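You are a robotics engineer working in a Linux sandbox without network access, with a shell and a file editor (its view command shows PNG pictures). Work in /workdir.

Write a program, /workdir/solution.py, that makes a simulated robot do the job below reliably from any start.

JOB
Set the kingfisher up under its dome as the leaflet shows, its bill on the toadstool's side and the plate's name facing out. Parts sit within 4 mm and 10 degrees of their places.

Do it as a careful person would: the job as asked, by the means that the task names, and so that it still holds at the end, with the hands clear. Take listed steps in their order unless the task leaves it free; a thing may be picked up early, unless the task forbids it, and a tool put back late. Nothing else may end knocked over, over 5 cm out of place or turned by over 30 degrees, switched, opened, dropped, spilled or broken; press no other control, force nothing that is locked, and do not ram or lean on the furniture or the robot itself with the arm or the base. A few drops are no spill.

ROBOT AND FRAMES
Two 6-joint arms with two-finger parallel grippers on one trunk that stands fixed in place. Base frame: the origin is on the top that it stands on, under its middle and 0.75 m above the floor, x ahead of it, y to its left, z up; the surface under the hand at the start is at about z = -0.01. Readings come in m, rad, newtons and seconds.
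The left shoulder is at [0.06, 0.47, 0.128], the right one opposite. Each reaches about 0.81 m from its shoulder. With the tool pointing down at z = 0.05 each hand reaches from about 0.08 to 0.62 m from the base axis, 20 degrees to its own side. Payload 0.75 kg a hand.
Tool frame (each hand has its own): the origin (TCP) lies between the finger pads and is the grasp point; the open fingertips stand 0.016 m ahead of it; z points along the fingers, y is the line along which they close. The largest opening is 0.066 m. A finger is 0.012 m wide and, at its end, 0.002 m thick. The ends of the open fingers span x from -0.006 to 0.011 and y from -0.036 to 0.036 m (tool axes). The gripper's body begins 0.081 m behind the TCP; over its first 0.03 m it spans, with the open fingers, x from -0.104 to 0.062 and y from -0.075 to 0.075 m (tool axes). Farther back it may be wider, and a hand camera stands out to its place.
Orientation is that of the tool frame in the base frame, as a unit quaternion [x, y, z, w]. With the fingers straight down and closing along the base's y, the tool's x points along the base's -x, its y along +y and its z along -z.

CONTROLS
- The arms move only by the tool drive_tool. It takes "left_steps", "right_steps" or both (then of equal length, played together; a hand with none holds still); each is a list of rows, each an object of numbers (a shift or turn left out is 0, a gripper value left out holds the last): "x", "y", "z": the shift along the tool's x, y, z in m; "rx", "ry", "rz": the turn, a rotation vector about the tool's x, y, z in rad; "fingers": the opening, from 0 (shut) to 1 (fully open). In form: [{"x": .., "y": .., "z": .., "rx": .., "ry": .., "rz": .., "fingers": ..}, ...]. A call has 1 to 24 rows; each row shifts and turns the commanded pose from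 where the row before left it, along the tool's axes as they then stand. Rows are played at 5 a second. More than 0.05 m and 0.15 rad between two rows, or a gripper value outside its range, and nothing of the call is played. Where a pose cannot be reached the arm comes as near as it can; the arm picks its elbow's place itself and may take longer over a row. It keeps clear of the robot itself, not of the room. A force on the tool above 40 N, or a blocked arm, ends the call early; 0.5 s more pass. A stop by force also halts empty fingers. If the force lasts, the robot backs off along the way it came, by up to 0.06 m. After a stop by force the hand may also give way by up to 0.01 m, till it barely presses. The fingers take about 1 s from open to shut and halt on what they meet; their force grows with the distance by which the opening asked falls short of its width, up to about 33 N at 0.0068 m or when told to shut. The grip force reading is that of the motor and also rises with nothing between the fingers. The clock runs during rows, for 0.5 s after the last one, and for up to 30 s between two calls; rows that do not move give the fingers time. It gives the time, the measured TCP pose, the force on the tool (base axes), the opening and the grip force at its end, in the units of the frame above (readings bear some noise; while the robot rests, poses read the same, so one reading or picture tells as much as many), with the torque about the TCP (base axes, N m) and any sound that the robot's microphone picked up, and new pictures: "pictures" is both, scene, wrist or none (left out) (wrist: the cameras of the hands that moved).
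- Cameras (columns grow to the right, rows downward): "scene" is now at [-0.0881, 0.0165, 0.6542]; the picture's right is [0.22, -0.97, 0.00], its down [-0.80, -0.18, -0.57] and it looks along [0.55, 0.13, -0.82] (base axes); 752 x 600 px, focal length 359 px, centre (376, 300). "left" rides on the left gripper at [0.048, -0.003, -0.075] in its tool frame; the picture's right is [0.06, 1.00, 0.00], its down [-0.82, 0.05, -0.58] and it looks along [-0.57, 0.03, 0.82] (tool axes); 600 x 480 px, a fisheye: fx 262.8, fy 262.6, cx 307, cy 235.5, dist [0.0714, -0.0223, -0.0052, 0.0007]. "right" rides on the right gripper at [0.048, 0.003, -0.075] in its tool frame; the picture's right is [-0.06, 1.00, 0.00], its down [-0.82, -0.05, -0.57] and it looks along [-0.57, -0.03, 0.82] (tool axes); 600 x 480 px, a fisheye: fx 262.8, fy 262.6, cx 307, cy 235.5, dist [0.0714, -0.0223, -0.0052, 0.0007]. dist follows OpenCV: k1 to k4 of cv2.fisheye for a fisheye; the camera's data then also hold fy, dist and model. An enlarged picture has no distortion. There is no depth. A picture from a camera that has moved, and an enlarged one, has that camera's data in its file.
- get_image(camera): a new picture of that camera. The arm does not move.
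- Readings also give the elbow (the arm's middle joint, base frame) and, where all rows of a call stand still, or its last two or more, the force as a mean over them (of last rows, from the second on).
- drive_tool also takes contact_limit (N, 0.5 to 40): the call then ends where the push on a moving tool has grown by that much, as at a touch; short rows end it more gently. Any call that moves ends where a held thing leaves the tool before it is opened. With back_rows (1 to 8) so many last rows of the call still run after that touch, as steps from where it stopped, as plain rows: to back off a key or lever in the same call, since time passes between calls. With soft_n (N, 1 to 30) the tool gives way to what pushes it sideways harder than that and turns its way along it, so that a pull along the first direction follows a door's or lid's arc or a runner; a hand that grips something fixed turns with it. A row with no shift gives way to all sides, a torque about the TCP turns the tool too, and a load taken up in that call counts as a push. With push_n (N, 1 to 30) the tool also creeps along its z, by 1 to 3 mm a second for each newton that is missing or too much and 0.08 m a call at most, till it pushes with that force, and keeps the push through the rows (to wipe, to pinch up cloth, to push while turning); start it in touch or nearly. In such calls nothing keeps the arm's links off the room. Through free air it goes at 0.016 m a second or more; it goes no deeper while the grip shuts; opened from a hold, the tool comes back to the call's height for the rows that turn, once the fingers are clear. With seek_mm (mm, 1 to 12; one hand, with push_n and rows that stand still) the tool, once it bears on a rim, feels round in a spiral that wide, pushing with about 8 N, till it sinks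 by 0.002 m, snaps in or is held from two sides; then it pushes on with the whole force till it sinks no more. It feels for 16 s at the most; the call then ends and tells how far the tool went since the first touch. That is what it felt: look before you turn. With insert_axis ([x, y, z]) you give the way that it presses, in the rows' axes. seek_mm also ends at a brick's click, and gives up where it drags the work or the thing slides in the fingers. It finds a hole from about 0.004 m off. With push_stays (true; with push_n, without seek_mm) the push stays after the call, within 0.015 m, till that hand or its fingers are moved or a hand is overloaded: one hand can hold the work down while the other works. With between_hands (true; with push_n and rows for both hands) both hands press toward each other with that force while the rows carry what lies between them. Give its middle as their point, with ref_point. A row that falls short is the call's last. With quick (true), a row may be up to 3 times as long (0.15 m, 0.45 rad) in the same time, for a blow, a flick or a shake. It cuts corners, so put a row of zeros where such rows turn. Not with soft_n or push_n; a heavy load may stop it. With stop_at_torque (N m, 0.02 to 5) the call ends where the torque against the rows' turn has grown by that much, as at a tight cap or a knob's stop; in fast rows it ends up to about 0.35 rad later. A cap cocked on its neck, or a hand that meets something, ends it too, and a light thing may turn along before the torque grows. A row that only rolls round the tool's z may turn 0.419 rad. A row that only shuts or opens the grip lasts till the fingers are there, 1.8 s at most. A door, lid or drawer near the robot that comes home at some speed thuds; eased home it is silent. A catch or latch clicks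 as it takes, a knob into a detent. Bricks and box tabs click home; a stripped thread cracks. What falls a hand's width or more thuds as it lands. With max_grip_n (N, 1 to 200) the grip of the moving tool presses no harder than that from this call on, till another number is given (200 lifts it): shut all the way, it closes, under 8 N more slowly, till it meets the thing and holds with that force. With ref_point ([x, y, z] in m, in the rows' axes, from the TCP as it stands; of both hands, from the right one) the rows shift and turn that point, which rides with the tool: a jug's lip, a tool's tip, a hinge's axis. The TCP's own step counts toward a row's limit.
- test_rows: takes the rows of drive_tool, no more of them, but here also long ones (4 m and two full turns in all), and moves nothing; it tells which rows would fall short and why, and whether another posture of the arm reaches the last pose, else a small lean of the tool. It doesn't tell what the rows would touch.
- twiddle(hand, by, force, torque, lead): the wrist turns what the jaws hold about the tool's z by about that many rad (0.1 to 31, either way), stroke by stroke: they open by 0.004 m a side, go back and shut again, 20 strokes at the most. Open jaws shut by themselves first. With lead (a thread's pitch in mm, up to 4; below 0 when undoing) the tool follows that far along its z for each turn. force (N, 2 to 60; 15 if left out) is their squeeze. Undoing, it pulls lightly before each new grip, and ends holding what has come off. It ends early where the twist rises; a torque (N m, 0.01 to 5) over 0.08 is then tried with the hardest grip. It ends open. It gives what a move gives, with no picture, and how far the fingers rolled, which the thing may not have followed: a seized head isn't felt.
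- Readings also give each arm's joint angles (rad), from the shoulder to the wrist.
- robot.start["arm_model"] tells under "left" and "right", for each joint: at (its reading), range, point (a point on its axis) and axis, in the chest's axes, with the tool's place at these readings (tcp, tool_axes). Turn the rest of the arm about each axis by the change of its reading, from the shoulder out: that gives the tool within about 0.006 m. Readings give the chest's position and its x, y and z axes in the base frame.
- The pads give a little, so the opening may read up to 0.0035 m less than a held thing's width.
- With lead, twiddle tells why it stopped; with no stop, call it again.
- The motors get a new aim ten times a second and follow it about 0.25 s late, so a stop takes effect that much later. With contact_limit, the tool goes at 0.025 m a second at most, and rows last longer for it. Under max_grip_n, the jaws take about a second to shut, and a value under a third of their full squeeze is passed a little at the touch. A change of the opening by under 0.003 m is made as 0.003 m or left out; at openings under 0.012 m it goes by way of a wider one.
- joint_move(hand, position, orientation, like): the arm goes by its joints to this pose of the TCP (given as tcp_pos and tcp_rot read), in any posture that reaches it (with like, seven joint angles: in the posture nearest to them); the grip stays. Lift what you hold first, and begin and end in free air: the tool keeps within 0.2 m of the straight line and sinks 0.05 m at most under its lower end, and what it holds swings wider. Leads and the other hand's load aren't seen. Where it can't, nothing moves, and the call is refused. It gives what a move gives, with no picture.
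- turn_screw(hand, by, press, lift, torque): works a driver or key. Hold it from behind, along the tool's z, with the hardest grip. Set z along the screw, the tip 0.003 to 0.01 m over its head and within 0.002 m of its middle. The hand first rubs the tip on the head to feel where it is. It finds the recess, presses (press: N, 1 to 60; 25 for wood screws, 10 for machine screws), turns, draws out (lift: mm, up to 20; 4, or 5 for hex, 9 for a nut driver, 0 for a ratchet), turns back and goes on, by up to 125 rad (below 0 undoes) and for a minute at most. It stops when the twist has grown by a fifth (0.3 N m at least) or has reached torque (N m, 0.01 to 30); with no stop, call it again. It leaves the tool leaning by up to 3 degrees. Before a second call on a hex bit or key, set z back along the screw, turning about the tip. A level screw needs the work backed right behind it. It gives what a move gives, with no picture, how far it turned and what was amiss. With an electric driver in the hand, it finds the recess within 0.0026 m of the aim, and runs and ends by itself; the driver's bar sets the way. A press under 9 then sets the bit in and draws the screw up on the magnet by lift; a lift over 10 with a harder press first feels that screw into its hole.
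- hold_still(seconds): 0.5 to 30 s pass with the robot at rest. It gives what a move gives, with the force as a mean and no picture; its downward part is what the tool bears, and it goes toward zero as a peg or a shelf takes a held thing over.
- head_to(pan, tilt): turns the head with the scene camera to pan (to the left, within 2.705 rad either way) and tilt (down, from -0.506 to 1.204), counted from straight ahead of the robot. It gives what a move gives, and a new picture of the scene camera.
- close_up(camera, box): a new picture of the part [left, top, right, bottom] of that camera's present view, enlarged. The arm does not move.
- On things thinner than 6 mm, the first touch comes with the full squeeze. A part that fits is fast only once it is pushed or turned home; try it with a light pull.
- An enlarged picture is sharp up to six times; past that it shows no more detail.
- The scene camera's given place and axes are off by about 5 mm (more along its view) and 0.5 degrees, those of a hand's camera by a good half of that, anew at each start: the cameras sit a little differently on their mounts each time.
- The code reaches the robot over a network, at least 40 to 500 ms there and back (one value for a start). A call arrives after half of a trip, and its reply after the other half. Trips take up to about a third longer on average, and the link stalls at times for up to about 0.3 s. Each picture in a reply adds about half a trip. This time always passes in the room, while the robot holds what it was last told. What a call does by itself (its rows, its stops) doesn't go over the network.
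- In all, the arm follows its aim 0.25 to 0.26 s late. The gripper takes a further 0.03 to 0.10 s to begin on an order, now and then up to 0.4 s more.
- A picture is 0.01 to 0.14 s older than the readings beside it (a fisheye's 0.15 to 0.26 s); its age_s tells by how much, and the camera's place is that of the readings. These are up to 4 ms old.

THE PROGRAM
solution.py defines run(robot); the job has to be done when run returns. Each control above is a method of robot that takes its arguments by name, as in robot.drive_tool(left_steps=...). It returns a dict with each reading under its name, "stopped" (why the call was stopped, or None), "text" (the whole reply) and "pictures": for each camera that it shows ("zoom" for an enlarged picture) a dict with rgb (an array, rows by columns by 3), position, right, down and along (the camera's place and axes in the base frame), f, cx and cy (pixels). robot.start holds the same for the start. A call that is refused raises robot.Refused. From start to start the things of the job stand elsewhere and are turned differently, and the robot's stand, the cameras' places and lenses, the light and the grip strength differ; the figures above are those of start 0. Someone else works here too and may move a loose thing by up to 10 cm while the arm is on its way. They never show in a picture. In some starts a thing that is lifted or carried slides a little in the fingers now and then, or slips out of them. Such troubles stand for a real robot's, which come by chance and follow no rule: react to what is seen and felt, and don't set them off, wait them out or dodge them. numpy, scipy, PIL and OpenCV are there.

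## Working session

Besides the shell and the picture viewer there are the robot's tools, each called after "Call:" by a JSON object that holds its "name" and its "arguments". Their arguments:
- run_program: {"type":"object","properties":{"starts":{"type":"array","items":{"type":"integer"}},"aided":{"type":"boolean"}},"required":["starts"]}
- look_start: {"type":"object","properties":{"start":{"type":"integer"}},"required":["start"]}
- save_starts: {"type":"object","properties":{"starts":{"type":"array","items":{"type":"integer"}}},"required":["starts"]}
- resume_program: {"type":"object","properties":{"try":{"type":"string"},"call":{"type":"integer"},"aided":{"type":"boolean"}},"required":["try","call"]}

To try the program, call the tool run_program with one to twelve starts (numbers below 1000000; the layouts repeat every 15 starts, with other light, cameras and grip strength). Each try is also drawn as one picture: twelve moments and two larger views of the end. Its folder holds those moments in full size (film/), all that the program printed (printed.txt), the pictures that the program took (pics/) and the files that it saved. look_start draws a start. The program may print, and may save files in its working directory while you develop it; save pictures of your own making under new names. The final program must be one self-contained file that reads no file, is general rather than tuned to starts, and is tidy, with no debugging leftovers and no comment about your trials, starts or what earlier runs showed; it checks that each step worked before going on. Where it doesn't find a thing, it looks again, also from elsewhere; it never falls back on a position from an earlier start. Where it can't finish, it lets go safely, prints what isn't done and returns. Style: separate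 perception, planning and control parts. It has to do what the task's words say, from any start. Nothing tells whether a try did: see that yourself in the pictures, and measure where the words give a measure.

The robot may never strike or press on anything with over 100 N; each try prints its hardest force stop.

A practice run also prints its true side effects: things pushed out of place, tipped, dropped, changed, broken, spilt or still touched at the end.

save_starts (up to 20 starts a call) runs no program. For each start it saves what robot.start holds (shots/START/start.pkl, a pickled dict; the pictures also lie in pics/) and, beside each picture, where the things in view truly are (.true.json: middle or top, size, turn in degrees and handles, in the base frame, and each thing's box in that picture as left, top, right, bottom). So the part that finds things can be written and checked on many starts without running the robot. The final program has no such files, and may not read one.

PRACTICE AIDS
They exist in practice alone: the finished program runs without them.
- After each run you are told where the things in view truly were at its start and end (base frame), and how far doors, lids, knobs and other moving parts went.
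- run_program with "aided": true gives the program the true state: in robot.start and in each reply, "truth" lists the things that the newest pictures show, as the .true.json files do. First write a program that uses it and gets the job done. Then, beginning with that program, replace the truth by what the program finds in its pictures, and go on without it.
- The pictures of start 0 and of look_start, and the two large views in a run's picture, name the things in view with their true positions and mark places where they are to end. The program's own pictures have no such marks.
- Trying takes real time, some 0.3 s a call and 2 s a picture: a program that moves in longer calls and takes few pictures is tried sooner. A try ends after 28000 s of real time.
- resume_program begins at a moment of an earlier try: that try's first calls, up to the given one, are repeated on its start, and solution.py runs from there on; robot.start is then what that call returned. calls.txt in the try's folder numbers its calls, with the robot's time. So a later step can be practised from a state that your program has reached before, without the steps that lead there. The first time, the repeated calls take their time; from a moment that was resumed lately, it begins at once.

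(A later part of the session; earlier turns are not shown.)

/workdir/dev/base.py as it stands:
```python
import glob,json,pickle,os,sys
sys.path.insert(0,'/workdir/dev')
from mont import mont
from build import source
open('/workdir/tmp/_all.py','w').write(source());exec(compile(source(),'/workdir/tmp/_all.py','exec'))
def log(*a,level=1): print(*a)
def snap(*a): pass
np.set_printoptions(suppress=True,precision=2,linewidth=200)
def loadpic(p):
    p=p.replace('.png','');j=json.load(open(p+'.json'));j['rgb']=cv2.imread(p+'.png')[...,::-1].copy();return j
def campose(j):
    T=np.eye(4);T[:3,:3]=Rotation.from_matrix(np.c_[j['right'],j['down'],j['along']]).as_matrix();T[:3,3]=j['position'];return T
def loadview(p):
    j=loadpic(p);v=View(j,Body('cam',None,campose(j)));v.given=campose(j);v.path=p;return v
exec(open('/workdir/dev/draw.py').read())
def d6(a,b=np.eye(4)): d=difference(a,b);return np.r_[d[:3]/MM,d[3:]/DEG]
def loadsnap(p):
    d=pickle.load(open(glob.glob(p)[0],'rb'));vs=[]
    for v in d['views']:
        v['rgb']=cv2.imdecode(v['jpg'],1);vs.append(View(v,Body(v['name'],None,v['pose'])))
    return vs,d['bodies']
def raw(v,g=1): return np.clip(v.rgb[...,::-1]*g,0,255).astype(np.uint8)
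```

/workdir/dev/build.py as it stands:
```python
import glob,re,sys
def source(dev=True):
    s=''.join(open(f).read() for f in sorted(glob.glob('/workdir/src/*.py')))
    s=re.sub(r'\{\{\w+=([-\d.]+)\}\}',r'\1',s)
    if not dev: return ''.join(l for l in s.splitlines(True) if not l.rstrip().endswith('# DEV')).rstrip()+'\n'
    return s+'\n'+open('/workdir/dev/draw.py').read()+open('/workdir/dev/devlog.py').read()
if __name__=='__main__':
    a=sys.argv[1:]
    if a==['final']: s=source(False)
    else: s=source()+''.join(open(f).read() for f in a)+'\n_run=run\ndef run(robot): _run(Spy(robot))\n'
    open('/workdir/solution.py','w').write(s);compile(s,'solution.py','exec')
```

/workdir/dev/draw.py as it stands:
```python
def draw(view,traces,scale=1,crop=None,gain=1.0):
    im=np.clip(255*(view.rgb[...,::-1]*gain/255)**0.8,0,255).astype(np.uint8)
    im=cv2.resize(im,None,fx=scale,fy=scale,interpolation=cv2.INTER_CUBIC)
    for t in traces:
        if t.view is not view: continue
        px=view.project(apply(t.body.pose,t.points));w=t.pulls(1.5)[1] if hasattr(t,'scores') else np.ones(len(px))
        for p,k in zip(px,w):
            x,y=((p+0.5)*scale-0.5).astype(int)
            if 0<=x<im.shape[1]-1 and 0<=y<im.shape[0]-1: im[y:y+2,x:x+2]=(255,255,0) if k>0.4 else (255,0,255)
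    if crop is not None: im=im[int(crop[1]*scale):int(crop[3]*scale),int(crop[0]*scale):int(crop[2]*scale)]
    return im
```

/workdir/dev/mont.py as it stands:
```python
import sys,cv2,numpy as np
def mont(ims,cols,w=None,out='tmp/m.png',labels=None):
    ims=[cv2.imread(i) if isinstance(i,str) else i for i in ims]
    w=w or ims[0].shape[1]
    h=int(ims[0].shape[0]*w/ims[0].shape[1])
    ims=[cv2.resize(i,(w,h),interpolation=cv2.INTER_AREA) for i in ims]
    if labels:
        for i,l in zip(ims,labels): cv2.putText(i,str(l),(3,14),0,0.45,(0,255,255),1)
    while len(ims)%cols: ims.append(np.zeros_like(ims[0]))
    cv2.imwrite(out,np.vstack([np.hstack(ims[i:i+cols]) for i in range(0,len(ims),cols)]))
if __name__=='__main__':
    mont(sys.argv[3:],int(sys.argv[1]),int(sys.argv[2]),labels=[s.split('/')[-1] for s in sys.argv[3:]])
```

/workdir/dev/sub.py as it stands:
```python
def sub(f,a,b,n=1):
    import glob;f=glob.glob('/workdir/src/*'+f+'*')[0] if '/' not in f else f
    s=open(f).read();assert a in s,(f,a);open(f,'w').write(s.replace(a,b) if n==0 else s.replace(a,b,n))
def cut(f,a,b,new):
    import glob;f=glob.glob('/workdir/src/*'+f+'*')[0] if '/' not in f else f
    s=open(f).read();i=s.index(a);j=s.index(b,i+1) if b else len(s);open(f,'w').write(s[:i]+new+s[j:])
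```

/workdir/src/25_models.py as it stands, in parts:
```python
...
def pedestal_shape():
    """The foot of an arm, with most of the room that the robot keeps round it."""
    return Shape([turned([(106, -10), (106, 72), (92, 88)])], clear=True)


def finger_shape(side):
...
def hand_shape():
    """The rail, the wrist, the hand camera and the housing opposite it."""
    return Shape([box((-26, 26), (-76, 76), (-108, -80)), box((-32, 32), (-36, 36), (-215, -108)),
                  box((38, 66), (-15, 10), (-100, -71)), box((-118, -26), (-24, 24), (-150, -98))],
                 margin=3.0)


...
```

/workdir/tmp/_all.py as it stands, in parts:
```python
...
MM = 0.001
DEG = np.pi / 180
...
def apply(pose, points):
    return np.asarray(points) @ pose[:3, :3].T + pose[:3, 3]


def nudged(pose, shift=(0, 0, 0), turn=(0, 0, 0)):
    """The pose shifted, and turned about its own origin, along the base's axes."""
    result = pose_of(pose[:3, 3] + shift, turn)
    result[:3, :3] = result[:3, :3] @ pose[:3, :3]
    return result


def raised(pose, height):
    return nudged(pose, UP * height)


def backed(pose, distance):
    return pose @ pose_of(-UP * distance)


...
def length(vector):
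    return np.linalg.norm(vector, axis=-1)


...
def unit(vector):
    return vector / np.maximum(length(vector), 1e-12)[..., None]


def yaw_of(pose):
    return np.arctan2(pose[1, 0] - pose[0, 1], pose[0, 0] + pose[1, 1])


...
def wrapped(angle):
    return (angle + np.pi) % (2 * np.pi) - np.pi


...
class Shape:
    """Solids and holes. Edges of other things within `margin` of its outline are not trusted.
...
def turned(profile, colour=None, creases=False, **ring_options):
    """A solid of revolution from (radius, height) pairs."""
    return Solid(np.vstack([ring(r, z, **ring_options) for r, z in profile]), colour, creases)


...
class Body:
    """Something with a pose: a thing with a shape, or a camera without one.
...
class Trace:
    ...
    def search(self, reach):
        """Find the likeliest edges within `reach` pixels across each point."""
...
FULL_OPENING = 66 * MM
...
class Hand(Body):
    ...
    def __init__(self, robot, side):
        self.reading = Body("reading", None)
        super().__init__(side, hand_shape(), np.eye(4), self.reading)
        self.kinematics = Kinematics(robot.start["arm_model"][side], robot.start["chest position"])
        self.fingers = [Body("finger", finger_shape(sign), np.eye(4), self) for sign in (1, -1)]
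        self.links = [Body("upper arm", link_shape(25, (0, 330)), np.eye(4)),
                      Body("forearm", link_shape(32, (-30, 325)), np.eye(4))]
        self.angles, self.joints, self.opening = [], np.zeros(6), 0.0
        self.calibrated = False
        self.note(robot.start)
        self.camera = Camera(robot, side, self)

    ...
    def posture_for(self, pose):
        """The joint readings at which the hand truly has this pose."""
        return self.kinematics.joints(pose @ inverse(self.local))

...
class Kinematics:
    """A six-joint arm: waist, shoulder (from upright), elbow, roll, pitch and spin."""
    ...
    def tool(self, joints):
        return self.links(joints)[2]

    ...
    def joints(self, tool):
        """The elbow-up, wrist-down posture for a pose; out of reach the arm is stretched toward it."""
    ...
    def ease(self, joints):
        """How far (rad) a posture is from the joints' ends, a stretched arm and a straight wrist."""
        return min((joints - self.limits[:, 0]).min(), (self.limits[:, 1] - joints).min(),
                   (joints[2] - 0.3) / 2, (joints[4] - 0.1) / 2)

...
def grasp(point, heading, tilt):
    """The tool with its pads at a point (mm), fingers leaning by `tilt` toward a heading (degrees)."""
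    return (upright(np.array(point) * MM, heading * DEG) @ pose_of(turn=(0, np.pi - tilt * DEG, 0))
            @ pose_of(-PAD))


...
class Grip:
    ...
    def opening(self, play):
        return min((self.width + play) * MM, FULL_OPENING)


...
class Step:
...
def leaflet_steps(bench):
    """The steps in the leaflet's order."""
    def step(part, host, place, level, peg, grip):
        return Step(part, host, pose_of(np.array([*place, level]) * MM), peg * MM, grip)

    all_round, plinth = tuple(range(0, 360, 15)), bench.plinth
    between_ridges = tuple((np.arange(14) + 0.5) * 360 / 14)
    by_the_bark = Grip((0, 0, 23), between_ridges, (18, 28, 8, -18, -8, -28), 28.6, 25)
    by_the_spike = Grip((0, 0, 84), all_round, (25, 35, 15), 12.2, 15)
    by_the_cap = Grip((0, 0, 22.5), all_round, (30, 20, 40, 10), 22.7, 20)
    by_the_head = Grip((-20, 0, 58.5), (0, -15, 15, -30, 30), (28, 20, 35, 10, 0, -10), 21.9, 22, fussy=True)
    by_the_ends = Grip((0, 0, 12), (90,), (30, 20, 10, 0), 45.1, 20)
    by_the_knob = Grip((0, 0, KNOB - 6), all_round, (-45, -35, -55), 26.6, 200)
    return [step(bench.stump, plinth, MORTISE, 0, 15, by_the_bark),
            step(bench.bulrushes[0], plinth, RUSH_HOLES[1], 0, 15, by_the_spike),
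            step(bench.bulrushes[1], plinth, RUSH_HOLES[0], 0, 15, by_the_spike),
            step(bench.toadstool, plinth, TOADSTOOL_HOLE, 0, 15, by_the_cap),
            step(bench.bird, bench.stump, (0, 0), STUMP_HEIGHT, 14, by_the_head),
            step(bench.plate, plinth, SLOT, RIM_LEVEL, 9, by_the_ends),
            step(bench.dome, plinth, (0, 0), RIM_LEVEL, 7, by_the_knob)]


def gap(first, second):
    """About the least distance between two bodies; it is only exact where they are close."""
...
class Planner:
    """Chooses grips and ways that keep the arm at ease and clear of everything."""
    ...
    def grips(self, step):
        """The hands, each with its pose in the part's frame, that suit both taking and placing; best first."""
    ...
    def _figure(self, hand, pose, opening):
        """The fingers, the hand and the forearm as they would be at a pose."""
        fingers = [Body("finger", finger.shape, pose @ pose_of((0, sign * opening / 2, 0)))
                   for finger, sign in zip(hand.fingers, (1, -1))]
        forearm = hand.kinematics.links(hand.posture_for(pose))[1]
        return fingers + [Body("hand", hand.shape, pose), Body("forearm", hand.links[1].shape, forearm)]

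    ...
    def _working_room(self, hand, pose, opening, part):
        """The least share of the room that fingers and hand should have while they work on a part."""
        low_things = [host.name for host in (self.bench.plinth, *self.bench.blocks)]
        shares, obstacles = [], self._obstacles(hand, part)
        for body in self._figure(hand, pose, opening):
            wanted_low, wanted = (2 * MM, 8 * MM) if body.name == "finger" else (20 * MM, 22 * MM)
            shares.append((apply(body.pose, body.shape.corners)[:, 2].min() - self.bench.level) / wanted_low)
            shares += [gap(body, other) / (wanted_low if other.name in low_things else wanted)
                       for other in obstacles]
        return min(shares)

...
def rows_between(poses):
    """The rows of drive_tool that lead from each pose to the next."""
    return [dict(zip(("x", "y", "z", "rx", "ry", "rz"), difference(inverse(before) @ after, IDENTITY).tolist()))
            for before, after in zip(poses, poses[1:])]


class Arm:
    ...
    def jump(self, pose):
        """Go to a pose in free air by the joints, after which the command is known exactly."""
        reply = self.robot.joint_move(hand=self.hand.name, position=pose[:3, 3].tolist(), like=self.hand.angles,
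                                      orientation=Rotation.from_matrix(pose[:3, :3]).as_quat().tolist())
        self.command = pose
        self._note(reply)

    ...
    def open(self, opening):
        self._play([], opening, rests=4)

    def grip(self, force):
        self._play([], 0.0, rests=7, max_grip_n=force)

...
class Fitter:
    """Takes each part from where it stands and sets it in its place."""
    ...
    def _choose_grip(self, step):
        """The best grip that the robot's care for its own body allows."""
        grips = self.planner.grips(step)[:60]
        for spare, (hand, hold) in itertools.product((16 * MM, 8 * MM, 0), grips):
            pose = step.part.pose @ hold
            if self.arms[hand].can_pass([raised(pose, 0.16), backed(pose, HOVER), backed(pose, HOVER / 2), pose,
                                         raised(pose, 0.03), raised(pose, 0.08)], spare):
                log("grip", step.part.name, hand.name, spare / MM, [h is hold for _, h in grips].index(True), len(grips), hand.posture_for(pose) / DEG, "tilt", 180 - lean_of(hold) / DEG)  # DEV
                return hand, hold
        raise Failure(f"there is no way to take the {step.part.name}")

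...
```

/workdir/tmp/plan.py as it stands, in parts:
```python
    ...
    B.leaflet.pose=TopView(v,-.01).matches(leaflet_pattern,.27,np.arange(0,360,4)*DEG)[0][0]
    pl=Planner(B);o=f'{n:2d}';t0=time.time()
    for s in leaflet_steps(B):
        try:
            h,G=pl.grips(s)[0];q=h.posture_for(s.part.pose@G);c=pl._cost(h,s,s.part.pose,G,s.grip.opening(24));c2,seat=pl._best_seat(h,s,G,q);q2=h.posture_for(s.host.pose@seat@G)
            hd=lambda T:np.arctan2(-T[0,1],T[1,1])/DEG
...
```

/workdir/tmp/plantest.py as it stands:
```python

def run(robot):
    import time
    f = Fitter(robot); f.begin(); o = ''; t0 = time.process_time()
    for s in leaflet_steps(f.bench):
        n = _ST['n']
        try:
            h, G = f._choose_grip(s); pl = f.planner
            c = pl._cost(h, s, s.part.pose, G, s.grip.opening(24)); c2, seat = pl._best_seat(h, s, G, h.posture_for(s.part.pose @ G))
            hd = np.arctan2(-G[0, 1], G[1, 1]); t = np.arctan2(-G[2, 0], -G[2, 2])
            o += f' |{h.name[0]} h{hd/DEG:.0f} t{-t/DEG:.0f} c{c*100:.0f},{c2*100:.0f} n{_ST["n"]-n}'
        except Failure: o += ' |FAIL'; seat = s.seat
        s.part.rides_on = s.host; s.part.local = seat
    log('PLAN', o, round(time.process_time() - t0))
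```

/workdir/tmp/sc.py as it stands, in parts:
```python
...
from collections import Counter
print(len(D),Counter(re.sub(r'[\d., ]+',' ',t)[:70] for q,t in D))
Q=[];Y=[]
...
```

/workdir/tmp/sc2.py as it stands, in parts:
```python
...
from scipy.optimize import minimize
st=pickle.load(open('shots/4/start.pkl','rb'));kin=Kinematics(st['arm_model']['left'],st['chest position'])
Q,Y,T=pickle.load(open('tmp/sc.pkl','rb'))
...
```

Call:
{"name": "run_program", "arguments": {"starts": [6,8,4]}}

```text
start 6: the program ran to its end; ended at 29 s after 89 calls; force stops 0; side effects: none; picture: runs/018_start6/film.png
truly, at the start (base frame, m): stump middle [0.195, 0.449, 0.023], turned -87.0 degrees; bulrush middle [0.361, 0.374, 0.058], turned -55.0 degrees; bulrush middle [0.396, 0.324, 0.058], turned -55.0 degrees; toadstool middle [0.43, 0.275, 0.024], turned -55.0 degrees; wired kingfisher middle [0.198, 0.39, 0.042], turned -87.0 degrees; kingfisher plate middle [0.202, 0.299, 0.019], turned -87.0 degrees; knobbed dome middle [0.212, -0.064, 0.085], turned -93.0 degrees; groundwork block middle [0.396, 0.324, 0.003], turned -55.0 degrees; bird block middle [0.199, 0.374, 0.003], turned -87.0 degrees; mossy plinth middle [0.318, 0.11, 0.006], turned -92.0 degrees
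truly, at the end (base frame, m): stump middle [0.195, 0.449, 0.023], turned -87.0 degrees; bulrush middle [0.361, 0.374, 0.058], turned -55.0 degrees; bulrush middle [0.396, 0.324, 0.058], turned -55.0 degrees; toadstool middle [0.43, 0.275, 0.024], turned -55.0 degrees; wired kingfisher middle [0.198, 0.39, 0.042], turned -87.0 degrees; kingfisher plate middle [0.202, 0.299, 0.019], turned -87.0 degrees; knobbed dome middle [0.212, -0.064, 0.085], turned -93.0 degrees; bird block middle [0.199, 0.374, 0.003], turned -87.0 degrees; groundwork block middle [0.396, 0.324, 0.003], turned -55.0 degrees

start 8: the program ran to its end; ended at 43 s after 100 calls; force stops 0; side effects: none; picture: runs/018_start8/film.png
truly, at the start (base frame, m): stump middle [0.17, 0.377, 0.024], turned -134.0 degrees; bulrush middle [0.458, 0.217, 0.059], turned -153.0 degrees; bulrush middle [0.404, 0.19, 0.059], turned -153.0 degrees; toadstool middle [0.351, 0.163, 0.025], turned -153.0 degrees; wired kingfisher middle [0.13, 0.334, 0.044], turned -134.0 degrees; kingfisher plate middle [0.067, 0.269, 0.02], turned -134.0 degrees; knobbed dome middle [0.101, -0.131, 0.086], turned -142.0 degrees; groundwork block middle [0.404, 0.19, 0.004], turned -153.0 degrees; bird block middle [0.119, 0.323, 0.004], turned -134.0 degrees; kingfisher leaflet middle [0.477, -0.065, 0.124], turned -130.0 degrees
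truly, at the end (base frame, m): stump middle [0.17, 0.377, 0.024], turned -134.0 degrees; bulrush middle [0.458, 0.217, 0.059], turned -153.0 degrees; bulrush middle [0.404, 0.19, 0.059], turned -153.0 degrees; toadstool middle [0.351, 0.163, 0.025], turned -153.0 degrees; wired kingfisher middle [0.13, 0.334, 0.044], turned -134.0 degrees; kingfisher plate middle [0.067, 0.269, 0.02], turned -134.0 degrees; knobbed dome middle [0.101, -0.131, 0.086], turned -142.0 degrees; bird block middle [0.119, 0.323, 0.004], turned -134.0 degrees; kingfisher leaflet middle [0.477, -0.065, 0.124], turned -130.0 degrees; groundwork block middle [0.404, 0.19, 0.004], turned -153.0 degrees

start 4: the program ran to its end; ended at 36 s after 51 calls; force stops 0; side effects: none; picture: runs/018_start4/film.png
truly, at the start (base frame, m): stump middle [0.152, 0.361, 0.029], turned -115.0 degrees; bulrush middle [0.357, 0.343, 0.063], turned -111.0 degrees; bulrush middle [0.336, 0.287, 0.063], turned -111.0 degrees; toadstool middle [0.314, 0.231, 0.03], turned -111.0 degrees; wired kingfisher middle [0.126, 0.308, 0.048], turned -115.0 degrees; kingfisher plate middle [0.088, 0.226, 0.025], turned -115.0 degrees; knobbed dome middle [0.254, -0.141, 0.091], turned -66.0 degrees; groundwork block middle [0.336, 0.287, 0.008], turned -111.0 degrees; bird block middle [0.12, 0.293, 0.008], turned -115.0 degrees; kingfisher leaflet middle [0.558, 0.19, 0.129], turned -79.0 degrees
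truly, at the end (base frame, m): stump middle [0.152, 0.361, 0.029], turned -115.0 degrees; bulrush middle [0.357, 0.343, 0.063], turned -111.0 degrees; bulrush middle [0.336, 0.287, 0.063], turned -111.0 degrees; toadstool middle [0.314, 0.231, 0.03], turned -111.0 degrees; wired kingfisher middle [0.126, 0.308, 0.048], turned -115.0 degrees; kingfisher plate middle [0.088, 0.226, 0.025], turned -115.0 degrees; knobbed dome middle [0.254, -0.141, 0.091], turned -66.0 degrees; groundwork block middle [0.336, 0.287, 0.008], turned -111.0 degrees; bird block middle [0.12, 0.293, 0.008], turned -115.0 degrees
```

```bash
cd /workdir && grep -h "PLAN\|grip stump\|grip bird" runs/018*/log.txt
```

```text
[45 2s] grip stump left 8.00 10 27 [-47.3 -38.1 152.3  -0.7  47.4   3.9] tilt 18.00
[49 2s] grip bird left 16.00 0 27 [-32.  -25.1 142.3 -29.5  62.5  97.3] tilt 20.00
[51 2s] PLAN  |l h64 t-18 c36,6 n38 |l h90 t-25 c0,1 n1 |l h75 t-25 c0,0 n1 |l h75 t-20 c4,4 n1 |l h-0 t-20 c3,19 n1 |l h90 t-30 c7,8 n1 |l h90 t55 c7,11 n1 10
[87 1s] grip bird left 0.00 15 26 [-21.4 -24.6 141.4  -5.2  61.2  38.4] tilt 0.00
[89 1s] PLAN  |FAIL |l h45 t-25 c1,1 n1 |l h30 t-25 c0,1 n1 |l h45 t-20 c2,5 n1 |l h30 t-0 c1,12 n68 |l h90 t-10 c3,5 n1 |l h60 t45 c4,8 n1 10
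[23 1s] grip stump left 8.00 4 11 [-29.   -2.5 134.9  -4.2  66.2  -8.9] tilt 18.00
[98 1s] grip bird left 0.00 17 27 [-57.1 -18.6 137.2   1.2  67.6  45.7] tilt 10.00
[100 1s] PLAN  |l h116 t18 c18,4 n16 |l h120 t-25 c1,2 n1 |l h120 t-25 c0,1 n1 |l h90 t-20 c3,4 n1 |l h30 t10 c1,23 n72 |l h90 t-10 c4,5 n1 |l h60 t45 c12,8 n1 11
```

```bash
cd /workdir && grep "test_rows" runs/018_start6/log.txt | sed "s/.*short': .//; s/the arm would meet the robot's//; s/no clear posture.*//" | awk 'NR<=12 || (NR>=65 && NR<=80)' | cut -c1-150; grep costs runs/018_start6/log.txt | head -1
```

```text
row 11, 12, 13, 14 (row 11:  body; short by 0.023 m and 0.0 rad; another posture of the arm reaches the last pose)"}
row 11, 12, 13, 14 (row 11:  body; short by 0.019 m and 0.0 rad; another posture of the arm reaches the last pose)"}
row 10, 11, 12, 13 (row 10:  body; short by 0.018 m and 0.0 rad; another posture of the arm reaches the last pose)"}
row 11, 12, 13, 14 (row 11:  body; short by 0.006 m and 0.0 rad; another posture of the arm reaches the last pose)"}
row 11, 12, 13, 14 (row 11:  body; short by 0.006 m and 0.0 rad; another posture of the arm reaches the last pose)"}
row 11, 12, 13, 14 (row 11:  body; short by 0.023 m and 0.0 rad; another posture of the arm reaches the last pose)"}
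row 12, 13, 14 (row 12:  body; short by 0.02 m and 0.0 rad; another posture of the arm reaches the last pose)"}
row 12, 13, 14 (row 12:  body; short by 0.021 m and 0.0 rad; another posture of the arm reaches the last pose)"}
row 11, 12, 13, 14 (row 11:  body; short by 0.005 m and 0.0 rad; another posture of the arm reaches the last pose)"}
[17 1s] REPLY test_rows {'every row is in reach': ''}
[18 1s] REPLY test_rows {'every row is in reach': ''}
[19 1s] REPLY test_rows {'every row is in reach': ''}
row 12 (row 12:  body; short by 0.03 m and 0.0 rad; another posture of the arm reaches the last pose)"}
row 12 (row 12:  body; short by 0.029 m and 0.0 rad; another posture of the arm reaches the last pose)"}
row 12 (row 12:  body; short by 0.033 m and 0.0 rad; another posture of the arm reaches the last pose)"}
row 12 (row 12:  body; short by 0.031 m and 0.0 rad; another posture of the arm reaches the last pose)"}
row 11, 12 (row 11:  body; short by 0.004 m and 0.0 rad; another posture of the arm reaches the last pose)"}
row 12 (row 12:  body; short by 0.028 m and 0.0 rad; another posture of the arm reaches the last pose)"}
row 12 (row 12:  body; short by 0.017 m and 0.0 rad; another posture of the arm reaches the last pose)"}
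row 11, 12, 13 (row 11:  body; short by 0.005 m and 0.0 rad; another posture of the arm reaches the last pose)"}
row 12 (row 12:  body; short by 0.031 m and 0.0 rad; another posture of the arm reaches the last pose)"}
row 12 (row 12:  body; short by 0.031 m and 0.0 rad; another posture of the arm reaches the last pose)"}
row 11, 12, 13 (row 11:  body; short by 0.004 m and 0.0 rad; another posture of the arm reaches the last pose)"}
row 12 (row 12:  body; short by 0.032 m and 0.0 rad; another posture of the arm reaches the last pose)"}
row 12 (row 12:  body; short by 0.031 m and 0.0 rad; another posture of the arm reaches the last pose)"}
row 12 (row 12:  body; short by 0.012 m and 0.0 rad; another posture of the arm reaches the last pose)"}
row 12, 13 (row 12:  body; short by 0.031 m and 0.0 rad; another posture of the arm reaches the last pose)"}
[87 1s] REPLY test_rows {'every row is in reach': ''}
~[7 1s] costs [60.3  inf  inf  inf  inf  inf  inf  inf  inf  inf]
```

```bash
cd /workdir && python3 -c "
import cv2,glob
f=sorted(glob.glob('runs/018_start6/pics/*scene.png'));print(f)
im=cv2.imread(f[-1])[150:480,0:330];cv2.imwrite('tmp/m.png',cv2.resize(cv2.convertScaleAbs(im,alpha=1.6),None,fx=2.4,fy=2.4,interpolation=cv2.INTER_CUBIC))"
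```

```text
['runs/018_start6/pics/000_scene.png', 'runs/018_start6/pics/003_scene.png']
```

View /workdir/tmp/m.png

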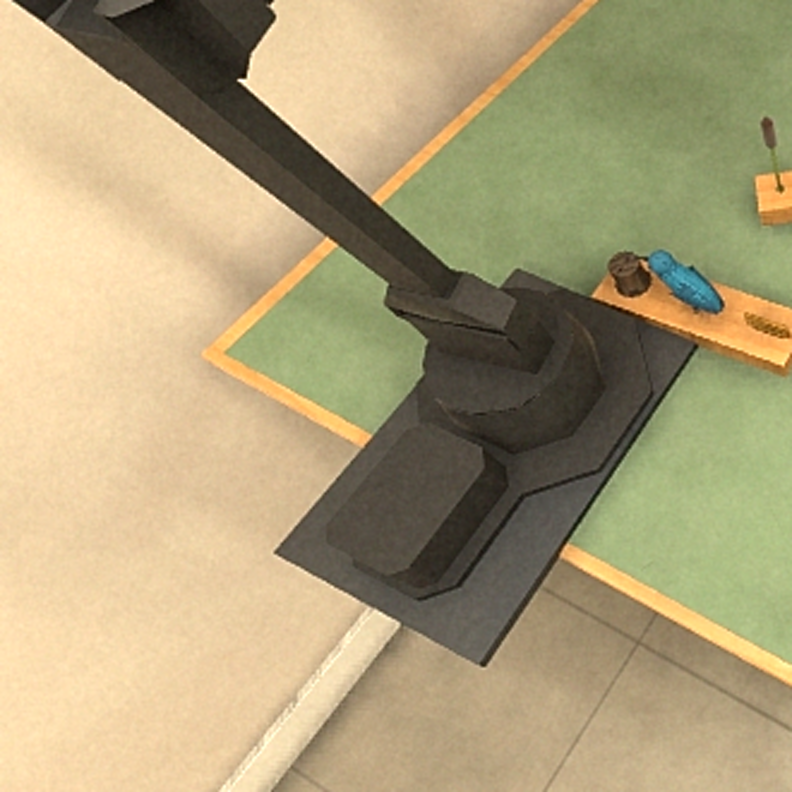

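```bash
cd /workdir && cat > tmp/probe.py <<'EOF'

def run(robot):
    import pickle
    fitter = Fitter(robot)
    hand, arm = fitter.hand, fitter.arm
    kin = hand.kinematics
    home = np.array([-30, 10, 90, 0, 60, 0]) * DEG
    arm.jump(kin.tool(home))
    rng = np.random.default_rng(0)
    out = []
    while len(out) < 600:
        a = rng.uniform(-100, 15) * DEG; z = rng.uniform(25, 130); h = rng.uniform(0, 360); t = rng.uniform(-55, 55)
        line = [grasp((60 + r * np.cos(a), 470 + r * np.sin(a), z), h, t) for r in np.arange(300, 89, -12)]
        qs = np.array([kin.joints(p) for p in line])
        if min(map(kin.ease, qs[:12])) < 0.03 or abs(np.diff(qs[:12], axis=0)).max() > 1: continue
        poses = [kin.tool(p) for p in np.linspace(home, qs[0], 7)[:-1]] + line
        texts = []
        for f in (1.0, 0.4) if len(out) % 4 == 0 else (1.0,):
            rows = rows_between(poses); rows[0]['fingers'] = f
            texts.append(robot.test_rows(left_steps=rows)["text"])
        out.append((poses, texts))
    arm.open(0.4 * FULL_OPENING); arm.jump(kin.tool(home))
    for poses, texts in out[::4]: texts.append(robot.test_rows(left_steps=rows_between(poses))["text"])
    pickle.dump(out, open("probe.pkl", "wb"))
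EOF
python3 dev/build.py tmp/probe.py
```

```text
(no output)
```

Call:
{"name": "run_program", "arguments": {"starts": [6]}}

```text
start 6: the program ran to its end; ended at 117 s after 903 calls; force stops 0; side effects: none; picture: runs/019_start6/film.png
truly, at the start (base frame, m): stump middle [0.195, 0.449, 0.023], turned -87.0 degrees; bulrush middle [0.361, 0.374, 0.058], turned -55.0 degrees; bulrush middle [0.396, 0.324, 0.058], turned -55.0 degrees; toadstool middle [0.43, 0.275, 0.024], turned -55.0 degrees; wired kingfisher middle [0.198, 0.39, 0.042], turned -87.0 degrees; kingfisher plate middle [0.202, 0.299, 0.019], turned -87.0 degrees; knobbed dome middle [0.212, -0.064, 0.085], turned -93.0 degrees; groundwork block middle [0.396, 0.324, 0.003], turned -55.0 degrees; bird block middle [0.199, 0.374, 0.003], turned -87.0 degrees; mossy plinth middle [0.318, 0.11, 0.006], turned -92.0 degrees
truly, at the end (base frame, m): stump middle [0.195, 0.449, 0.023], turned -87.0 degrees; bulrush middle [0.361, 0.374, 0.058], turned -55.0 degrees; bulrush middle [0.396, 0.324, 0.058], turned -55.0 degrees; toadstool middle [0.43, 0.275, 0.024], turned -55.0 degrees; wired kingfisher middle [0.198, 0.39, 0.042], turned -87.0 degrees; kingfisher plate middle [0.202, 0.299, 0.019], turned -87.0 degrees; knobbed dome middle [0.212, -0.064, 0.085], turned -93.0 degrees; groundwork block middle [0.396, 0.324, 0.003], turned -55.0 degrees; mossy plinth middle [0.318, 0.11, 0.006], turned -92.0 degrees; kingfisher leaflet middle [0.642, 0.103, 0.123], turned -91.0 degrees; bird block middle [0.199, 0.374, 0.003], turned -87.0 degrees
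```

```bash
cd /workdir && cat > tmp/sc3.py <<'EOF'
import sys,re;sys.path.insert(0,'dev')
from base import *
from scipy.optimize import least_squares
from collections import Counter
st=pickle.load(open('shots/4/start.pkl','rb'));kin=Kinematics(st['arm_model']['left'],st['chest position'])
D=pickle.load(open('runs/019_start6/probe.pkl','rb'))
def bound(poses,t):
    m=re.search(r'\(row (\d+): the arm would meet the robot.s body; short by ([\d.]+) m',t)
    if not m or int(m[1])<7: return None
    k=int(m[1]);return nudged(poses[k],unit((poses[k-1]-poses[k])[:3,3])*float(m[2]))
print(Counter(re.sub(r'[\d., ]+',' ',t[0])[:70] for q,t in D))
for i in (1,2):
  print(Counter(int(round(length((bound(p,t[0])-bound(p,t[i]))[:3,3])/MM/3)*3) for p,t in D if len(t)>1 and bound(p,t[0]) is not None and bound(p,t[i]) is not None))
T=np.array([b for b in (bound(p,t[0]) for p,t in D) if b is not None]);print(len(T))
pickle.dump(T,open('tmp/sc3.pkl','wb'))
hs=hand_shape();groups=[Shape([s]).skin for s in hs.solids]+[np.vstack([finger_shape(s).skin+(0,s*.033,0) for s in (1,-1)])]
im=np.full((600,1200,3),255,np.uint8);cols=[(255,0,0),(0,200,200),(0,160,0),(200,0,200),(0,0,255)]
for g,c in zip(groups,cols):
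    for t in T:
        P=apply(t,g)-kin.shoulder*(1,1,0);r=length(P[:,:2])
        for p,x in zip(P[r<.16],r[r<.16]):
            cv2.circle(im,(int(x*3000),int(590-p[2]*3000)),1,c,-1)
            if p[2]<.04: cv2.circle(im,(int(700+p[0]*3000),int(100-p[1]*3000)),1,c,-1)
for v in range(0,200,50): cv2.line(im,(v*3,0),(v*3,600),(0,0,0));cv2.line(im,(0,590-v*3),(500,590-v*3),(0,0,0))
cv2.imwrite('tmp/m.png',im)
EOF
python3 tmp/sc3.py; grep -n "def finger_shape" -A8 src/25_models.py
```

```text
Counter({"left hand would fall short: row (row : the arm would meet the robot's ": 519, 'every row is in reach': 80, "left hand would fall short: row (row : the arm can't take that pose fr": 1})
Counter({0: 132})
Counter({18: 30, 21: 16, 9: 14, 0: 13, 6: 10, 3: 10, 15: 10, 12: 9, 24: 2})
518
122:def finger_shape(side):
123-    root = [(-18.8, 4.4, -30), (15.3, 4.4, -30), (-15.8, 19, -30), (17.6, 19, -30)]
124-    tip = list(itertools.product((-2.4, 7.6), (-0.15, 1.2), (16,)))
125-    knuckle = list(itertools.product((-27, 25), (7, 24), (-55, -80)))
126-    mirror = (1, side, 1)
127-    return Shape([Solid(np.multiply(tip + root, mirror), "finger"),
128-                  Solid(np.multiply(root + knuckle, mirror) + (0, 0, 0.5))], margin=1.0)
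129-
130-
```

View /workdir/tmp/m.png

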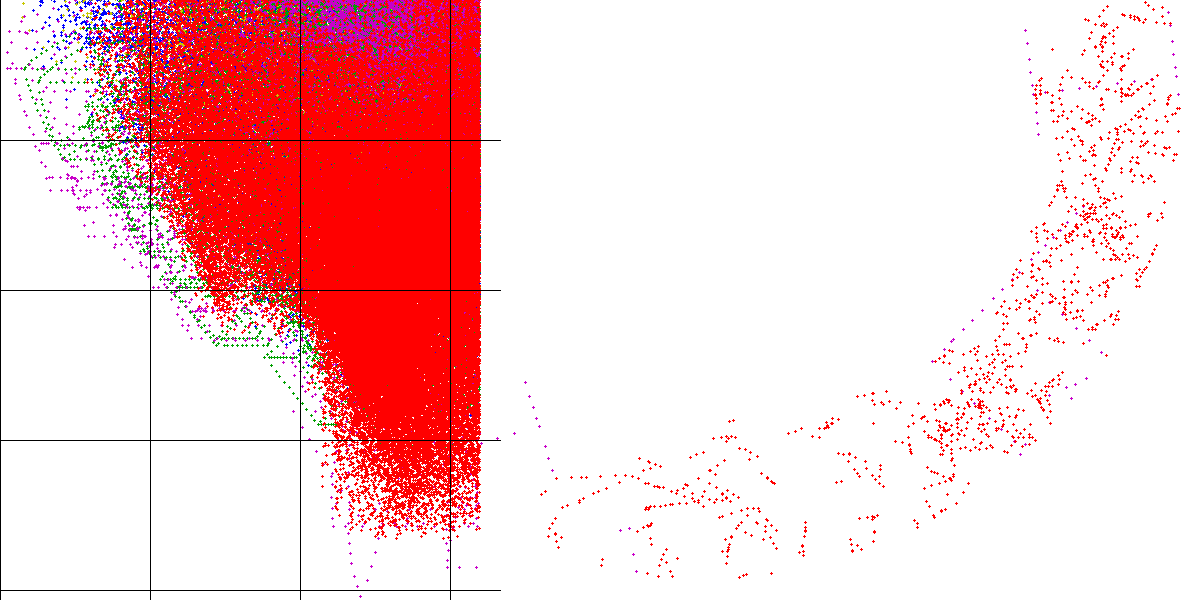

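```bash
cd /workdir && cat > tmp/sc4.py <<'EOF'
import sys,re;sys.path.insert(0,'dev')
from base import *
from scipy.optimize import least_squares
st=pickle.load(open('shots/4/start.pkl','rb'));kin=Kinematics(st['arm_model']['left'],st['chest position'])
T=pickle.load(open('tmp/sc3.pkl','rb'))
hs=hand_shape();H=np.array([apply(t,hs.skin) for t in T])-kin.shoulder*(1,1,0)
def cyl(P,r,h):
    a=length(P[...,:2])-r;z=P[...,2]-h;return (np.hypot(np.maximum(a,0),np.maximum(z,0))+np.minimum(np.maximum(a,z),0)).min(1)
def ds(p,own=False):
    p=p*MM
    if own: f=np.vstack([finger_shape(s).skin+(0,s*.033,0) for s in (1,-1)])
    else: f=np.array([np.array([x,s*y,.016])*(1-u)+u*np.array([X,s*Y,-.07]) for s in (1,-1) for x,X in ((p[7],p[10]),(p[8],p[11])) for y,Y in ((.033,.035),(p[9],p[12])) for u in np.linspace(0,1,12)])
    F=f@T[:,:3,:3].transpose(0,2,1)+T[:,None,:3,3]-kin.shoulder*(1,1,0)
    return np.array([cyl(P,*p[i:i+2]) for P in (F,H) for i in (0,2,4)])-p[6]
p0=np.array([100,20,70,72,25,140,25,-3,8,35,-27,25,57.])
for own in (1,0):
    r=least_squares(lambda p:np.r_[ds(p,own).min(0)/MM,(p-p0)*.1],p0,loss='soft_l1',f_scale=2,diff_step=1e-3);D=ds(r.x,own);d=D.min(0)/MM
    print(r.x,np.percentile(d,[1,5,25,50,75,95,99]),np.bincount(D.argmin(0)))
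EOF
python3 tmp/sc4.py
```

```text
[100.    20.   125.36  96.52  55.88 170.32 -10.24  -3.     8.    35.   -27.    25.    57.  ] [-20.75 -10.06  -3.     0.07   2.87   7.31  15.99] [  0 364  54   0  36  64]
[125.26  67.61 120.22  98.4   60.97 156.3  -13.97  -9.09  13.37  43.08 -35.02  30.18  76.72] [-11.64  -8.37  -2.8    0.05   2.73   7.66  11.19] [ 46 325  86   0  23  38]
```

```bash
cd /workdir && python3 - <<'EOF'
import sys;sys.path.insert(0,'dev')
from sub import *
sub('25_','''[turned([(106, -10), (106, 72), (92, 88)])]''','''[turned([(108, -10), (108, 72), (98, 88)]), turned([(55, 88), (35, 160)])]''')
sub('55_','(18, 28, 8, -18, -8, -28)','(18, 28, -18, 8, -28, 38, -38, -8)')
sub('55_','''            shares += [gap(body, other) / (wanted_low if other.name in low_things else wanted)
                       for other in obstacles]
''','''            shares += [gap(body, other) / (wanted_low if other.name in low_things else
                                           26 * MM if other.name == "pedestal" else wanted) for other in obstacles]
''')
sub('55_','opening(24)','opening(20)',0)
sub('70_','opening(24)','opening(20)',0)
sub('70_','''        grips = self.planner.grips(step)[:60]
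''','''        grips = self.planner.grips(step)[:40]
        self.arm.open(step.grip.opening(20))
''')
EOF
python3 tmp/plan.py 2>&1 | grep -v costs; python3 dev/build.py tmp/plantest.py
```

```text
 0 |l t18 -140 -133 21  5 |l t25  -19  -49  0  1 |l t25  -34  -49  0  0 |l t20   11   -4  4  5 |l t0 -101  -94  1  8 |l t30  -11   -4  7  7 |l t-55   75  101  5  9 10s
 1 |l t18 -129 -131  3  5 |l t25  -19  -47  0  1 |l t25  -19  -47  1  1 |l t20   -4  -32  3  5 |l t0  -90  -92  2  9 |l t10   -0   -2  3  5 |l t-45   96   88  7 11 11s
 2 |l t18 -149 -129  7  6 |l t25  -16  -60  1  1 |l t25  -16  -45  0  0 |l t20   -1  -30  2  5 |l t-10 -110  -90 23  7 |l t10  -20   -0  9  5 |l t-45   86  105  5 12 11s
 3 |l t18 -133 -131  3  5 |l t25   -4  -47  1  1 |l t25  -19  -47  0  1 |l t20   -4  -32  2  5 |l t0  -94  -92  2  9 |l t10   -4   -2  3  5 |l t-45   80  103  4 11 11s
 4 |l t38 -179 -148 47  7 |l t25  -21  -54  0  0 |l t25  -36  -54  0  0 |l t20   -6  -24  4  6 |l t0 -115  -84  3  9 |l t30  -25    6  7  8 |l t-55   84   81  6 10 10s
 5 |l t18 -113 -106  3  6 |l t25  -11  -48  0  1 |l t25  -11  -48  0  1 |l t20  -11  -48  2  4 |l t0 -100  -93  2 10 |l t10  -10   -3  3  5 |l t-45   65   87  4  8 11s
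 6 |l t-18   29   24 59  4 |l t25  -25  -62  1  1 |l t25  -25  -47  0  1 |l t20  -10  -47  1  4 |l t0  -87  -92 12  9 |l t10    3   -2  3  5 |l t-45   72   88  4  8 11s
 7 |l t8  -69  -77  8  5 |l t25  -33  -60  0  1 |l t25  -33  -45  0  1 |l t20  -63  -60  4  5 |l t10  -82  -90  0 11 |l t30    8   -0  7  8 |r t-45  -91 -105  4 12 11s
 8 |l t-18  -18  -14 12  4 |l t25  -33  -85  1  2 |l t25  -48  -70  1  1 |l t30  -93 -115  5  5 |l t0 -134 -130 35  9 |l t10  -44  -40  6  5 |l t-55   53   65  6 12 11s
 9 |l t28 -136 -131  7  7 |l t25  -10  -47  1  1 |l t25  -25  -47  0  1 |l t20    5   -2  3  4 |l t0  -97  -92  2  8 |l t10   -7   -2  5  5 |l t-45   84  103 11 12 12s
10 |l t18 -129 -134 19  5 |l t25  -19  -50  0  1 |l t25  -19  -50  1  1 |l t20   11   -5  3  5 |l t0  -90  -95  1  7 |l t30   -0   -5  7  8 |l t-45   87  100  5 12 12s
11 |l t28 -146 -148 24  6 |l t25  -12  -54  0  0 |l t25  -27  -54  1  1 |l t20    3  -24  2  5 |l t-10  -82  -84  4  6 |l t10    8    6  3  6 |l t-45   84   96  4  8 12s
12 |l t18  -77  -72  2  4 |l t25  -21  -55  0  1 |l t25  -36  -55  0  0 |l t20   -6  -25  4  5 |l t20  -90  -85  1 14 |l t20   -0    5  6  6 |l t-55   90   95  9 10 12s
13 |l t18 -142 -127  3  5 |l t25  -38  -58  0  1 |l t25  -38  -58  0  1 |l t20  -38  -58  3  4 |l t20 -103  -88  2 17 |l t10  -13    2  5  6 |r t-45  -94  -88  4  8 10s
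14 |l t-18   40   25  9  4 |l t25   -7  -46  0  1 |l t25   -7  -46  1  1 |l t20    8  -31  2  5 |l t0  -76  -91  1  8 |l t10   14   -1  3  4 |l t-45   79  104  4 11 11s
```

Call:
{"name": "run_program", "arguments": {"starts": [6,8]}}

```text
start 6: the program ran to its end; ended at 39 s after 85 calls; force stops 0; side effects: none; picture: runs/020_start6/film.png
truly, at the start (base frame, m): stump middle [0.195, 0.449, 0.023], turned -87.0 degrees; bulrush middle [0.361, 0.374, 0.058], turned -55.0 degrees; bulrush middle [0.396, 0.324, 0.058], turned -55.0 degrees; toadstool middle [0.43, 0.275, 0.024], turned -55.0 degrees; wired kingfisher middle [0.198, 0.39, 0.042], turned -87.0 degrees; kingfisher plate middle [0.202, 0.299, 0.019], turned -87.0 degrees; knobbed dome middle [0.212, -0.064, 0.085], turned -93.0 degrees; groundwork block middle [0.396, 0.324, 0.003], turned -55.0 degrees; bird block middle [0.199, 0.374, 0.003], turned -87.0 degrees; mossy plinth middle [0.318, 0.11, 0.006], turned -92.0 degrees
truly, at the end (base frame, m): stump middle [0.195, 0.449, 0.023], turned -87.0 degrees; bulrush middle [0.361, 0.374, 0.058], turned -55.0 degrees; bulrush middle [0.396, 0.324, 0.058], turned -55.0 degrees; toadstool middle [0.43, 0.275, 0.024], turned -55.0 degrees; wired kingfisher middle [0.198, 0.39, 0.042], turned -87.0 degrees; kingfisher plate middle [0.202, 0.299, 0.019], turned -87.0 degrees; knobbed dome middle [0.212, -0.064, 0.085], turned -93.0 degrees; bird block middle [0.199, 0.374, 0.003], turned -87.0 degrees; groundwork block middle [0.396, 0.324, 0.003], turned -55.0 degrees

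start 8: the program ran to its end; ended at 52 s after 96 calls; force stops 0; side effects: none; picture: runs/020_start8/film.png
truly, at the start (base frame, m): stump middle [0.17, 0.377, 0.024], turned -134.0 degrees; bulrush middle [0.458, 0.217, 0.059], turned -153.0 degrees; bulrush middle [0.404, 0.19, 0.059], turned -153.0 degrees; toadstool middle [0.351, 0.163, 0.025], turned -153.0 degrees; wired kingfisher middle [0.13, 0.334, 0.044], turned -134.0 degrees; kingfisher plate middle [0.067, 0.269, 0.02], turned -134.0 degrees; knobbed dome middle [0.101, -0.131, 0.086], turned -142.0 degrees; groundwork block middle [0.404, 0.19, 0.004], turned -153.0 degrees; bird block middle [0.119, 0.323, 0.004], turned -134.0 degrees; kingfisher leaflet middle [0.477, -0.065, 0.124], turned -130.0 degrees
truly, at the end (base frame, m): stump middle [0.17, 0.377, 0.024], turned -134.0 degrees; bulrush middle [0.458, 0.217, 0.059], turned -153.0 degrees; bulrush middle [0.404, 0.19, 0.059], turned -153.0 degrees; toadstool middle [0.351, 0.163, 0.025], turned -153.0 degrees; wired kingfisher middle [0.13, 0.334, 0.044], turned -134.0 degrees; kingfisher plate middle [0.067, 0.269, 0.02], turned -134.0 degrees; knobbed dome middle [0.101, -0.131, 0.086], turned -142.0 degrees; bird block middle [0.119, 0.323, 0.004], turned -134.0 degrees; kingfisher leaflet middle [0.477, -0.065, 0.124], turned -130.0 degrees; groundwork block middle [0.404, 0.19, 0.004], turned -153.0 degrees
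```

```bash
cd /workdir && grep -h "PLAN\|grip stump\|grip bird" runs/020*/log.txt
```

```text
[23 12s] grip stump left 0.00 4 5 [  9.9  10.9 130.6 -11.4  75.7 168. ] tilt 38.00
[81 27s] grip bird left 0.00 2 24 [-31.2 -18.2 137.8   2.6  65.1  40.1] tilt 10.00
[85 39s] PLAN  |l h-64 t-38 c125,6 n16 |l h45 t-25 c1,1 n2 |l h30 t-25 c0,1 n2 |l h45 t-20 c2,5 n2 |l h15 t10 c39,3 n52 |l h90 t-10 c3,5 n2 |l h60 t45 c4,8 n2 11
[25 13s] grip stump left 8.00 0 16 [-29.   -2.5 134.9  -4.2  66.2  -8.9] tilt 18.00
[92 31s] grip bird left 0.00 7 26 [-46.8 -24.4 140.4  -6.7  64.5  59.1] tilt 0.00
[96 52s] PLAN  |l h116 t18 c17,4 n18 |l h120 t-25 c1,2 n2 |l h120 t-25 c0,1 n2 |l h90 t-20 c3,4 n2 |l h30 t-0 c44,15 n61 |l h90 t-10 c16,5 n2 |l h60 t45 c12,8 n2 11
```

```bash
cd /workdir && cat > tmp/plan2.py <<'EOF'
s=open('tmp/plan.py').read();exec(s[:s.index("    pl=Planner")])
pl=Planner(B);st=leaflet_steps(B)[0];h=B.hands[0];op=st.grip.opening(16)
tl=(-55,-45,-35,-25,-15,0,15,25,35,45,55);print('     '+''.join(f'{t:12d}' for t in tl))
for hd in np.arange(0,360,360/28):
    o=''
    for t in tl:
        pose=st.part.pose@grasp(st.grip.point,hd,t);poses=[pose,backed(pose,.03),backed(pose,.06),raised(pose,.025)]
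        e=min(h.kinematics.ease(h.posture_for(p)) for p in poses+[raised(pose,.13)])
        g=lambda ob:min(gap(b,Body('x',ob.shape,ob.pose)) for p in poses for b in pl._figure(h,p,op))/MM
        a,b=g(B.trunk[1]),g(B.bird)
        o+=f'  {e/DEG:3.0f},{min(a,99):2.0f},{b:3.0f}' if min(e,a,b)>0 else ' '*12
    if o.strip():print(f'{wrapped(hd*DEG+yaw_of(st.part.pose))/DEG:5.0f}'+o)
EOF
python3 tmp/plan2.py 6;python3 tmp/plan2.py 4
```

```text
              -55         -45         -35         -25         -15           0          15          25          35          45          55
  -74               20, 3,  1   24, 0,  4                                                                                                
  -23                                                                           14, 0,  1                                                
   16   11,10,  1   16,10,  1   20,12,  1   25,13,  1                                                                                    
   29   12, 9,  5   17, 9,  5   21, 8,  5   26, 7,  5   28, 6,  4                                                                        
   42   14, 7,  7   18, 6,  7   23, 5,  8   27, 4,  8                                                                                    
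   54   16, 5,  9   20, 3, 10   24, 1, 11                                                                                                
   67   18, 0, 13                                                                                                                        
  106                                                                                                               13, 2,  1            
  132                                                                           20, 2,  1                                                
 -164                                                                                                    4,13,  1                1,10,  0
 -151                                                                           18, 3,  1   13, 8,  4    9, 8,  4    6, 9,  4    4, 9,  4
 -138                                                                                       19, 2,  7   14, 5,  7   10, 6,  7    7, 7,  7
 -126                                                                                                               13, 3, 10    9, 4,  9
              -55         -45         -35         -25         -15           0          15          25          35          45          55
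 -115   16, 8,  8   20, 7, 10   25, 6, 12   29, 2, 14                                                                                    
 -102               19,10,  1   23, 9,  4   28, 8,  6   28, 4,  9                                                                        
  -89                                                   29, 8,  1   23, 2,  9                                                            
  -76                                                               23, 9,  5                                                            
  -64                                                                           14, 5,  6                                                
  -51                                                                           14, 8,  1                                                
  -12   12,16,  1   17,16,  1   22,15,  1   27,13,  1                                                                                    
    1   14,12,  5   18,12,  5   23,11,  5   28, 7,  5   28, 4,  4                                                                        
   14   16,10,  7   20, 7,  7   24, 6,  8   29, 3,  8                                                                                    
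   26   18, 4,  9   22, 2, 10   26, 1, 11                                                                                                
   52                                                                                                               17, 2,  1            
   65                                                                                       27, 1, 15   19, 5, 11   14, 7,  7            
   78                                                                           27, 2, 13   20, 7,  8   15, 9,  5   11,10,  1            
   91                                                                           20, 7,  7                                                
  104                                                               22, 1, 10   12,16,  1                                                
  168                                                                                                    9,15,  1                5,16,  0
 -179                                                                           27, 2,  1   19, 7,  4   14,10,  4   10,13,  4    7,13,  4
 -166                                                                                       26, 2,  7   19, 5,  7   14, 7,  7   10,10,  7
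 -154                                                                                                   23, 1, 10   17, 2, 10   12, 3,  9
 -128               22, 2,  1   26, 0,  4                                                                                                
```

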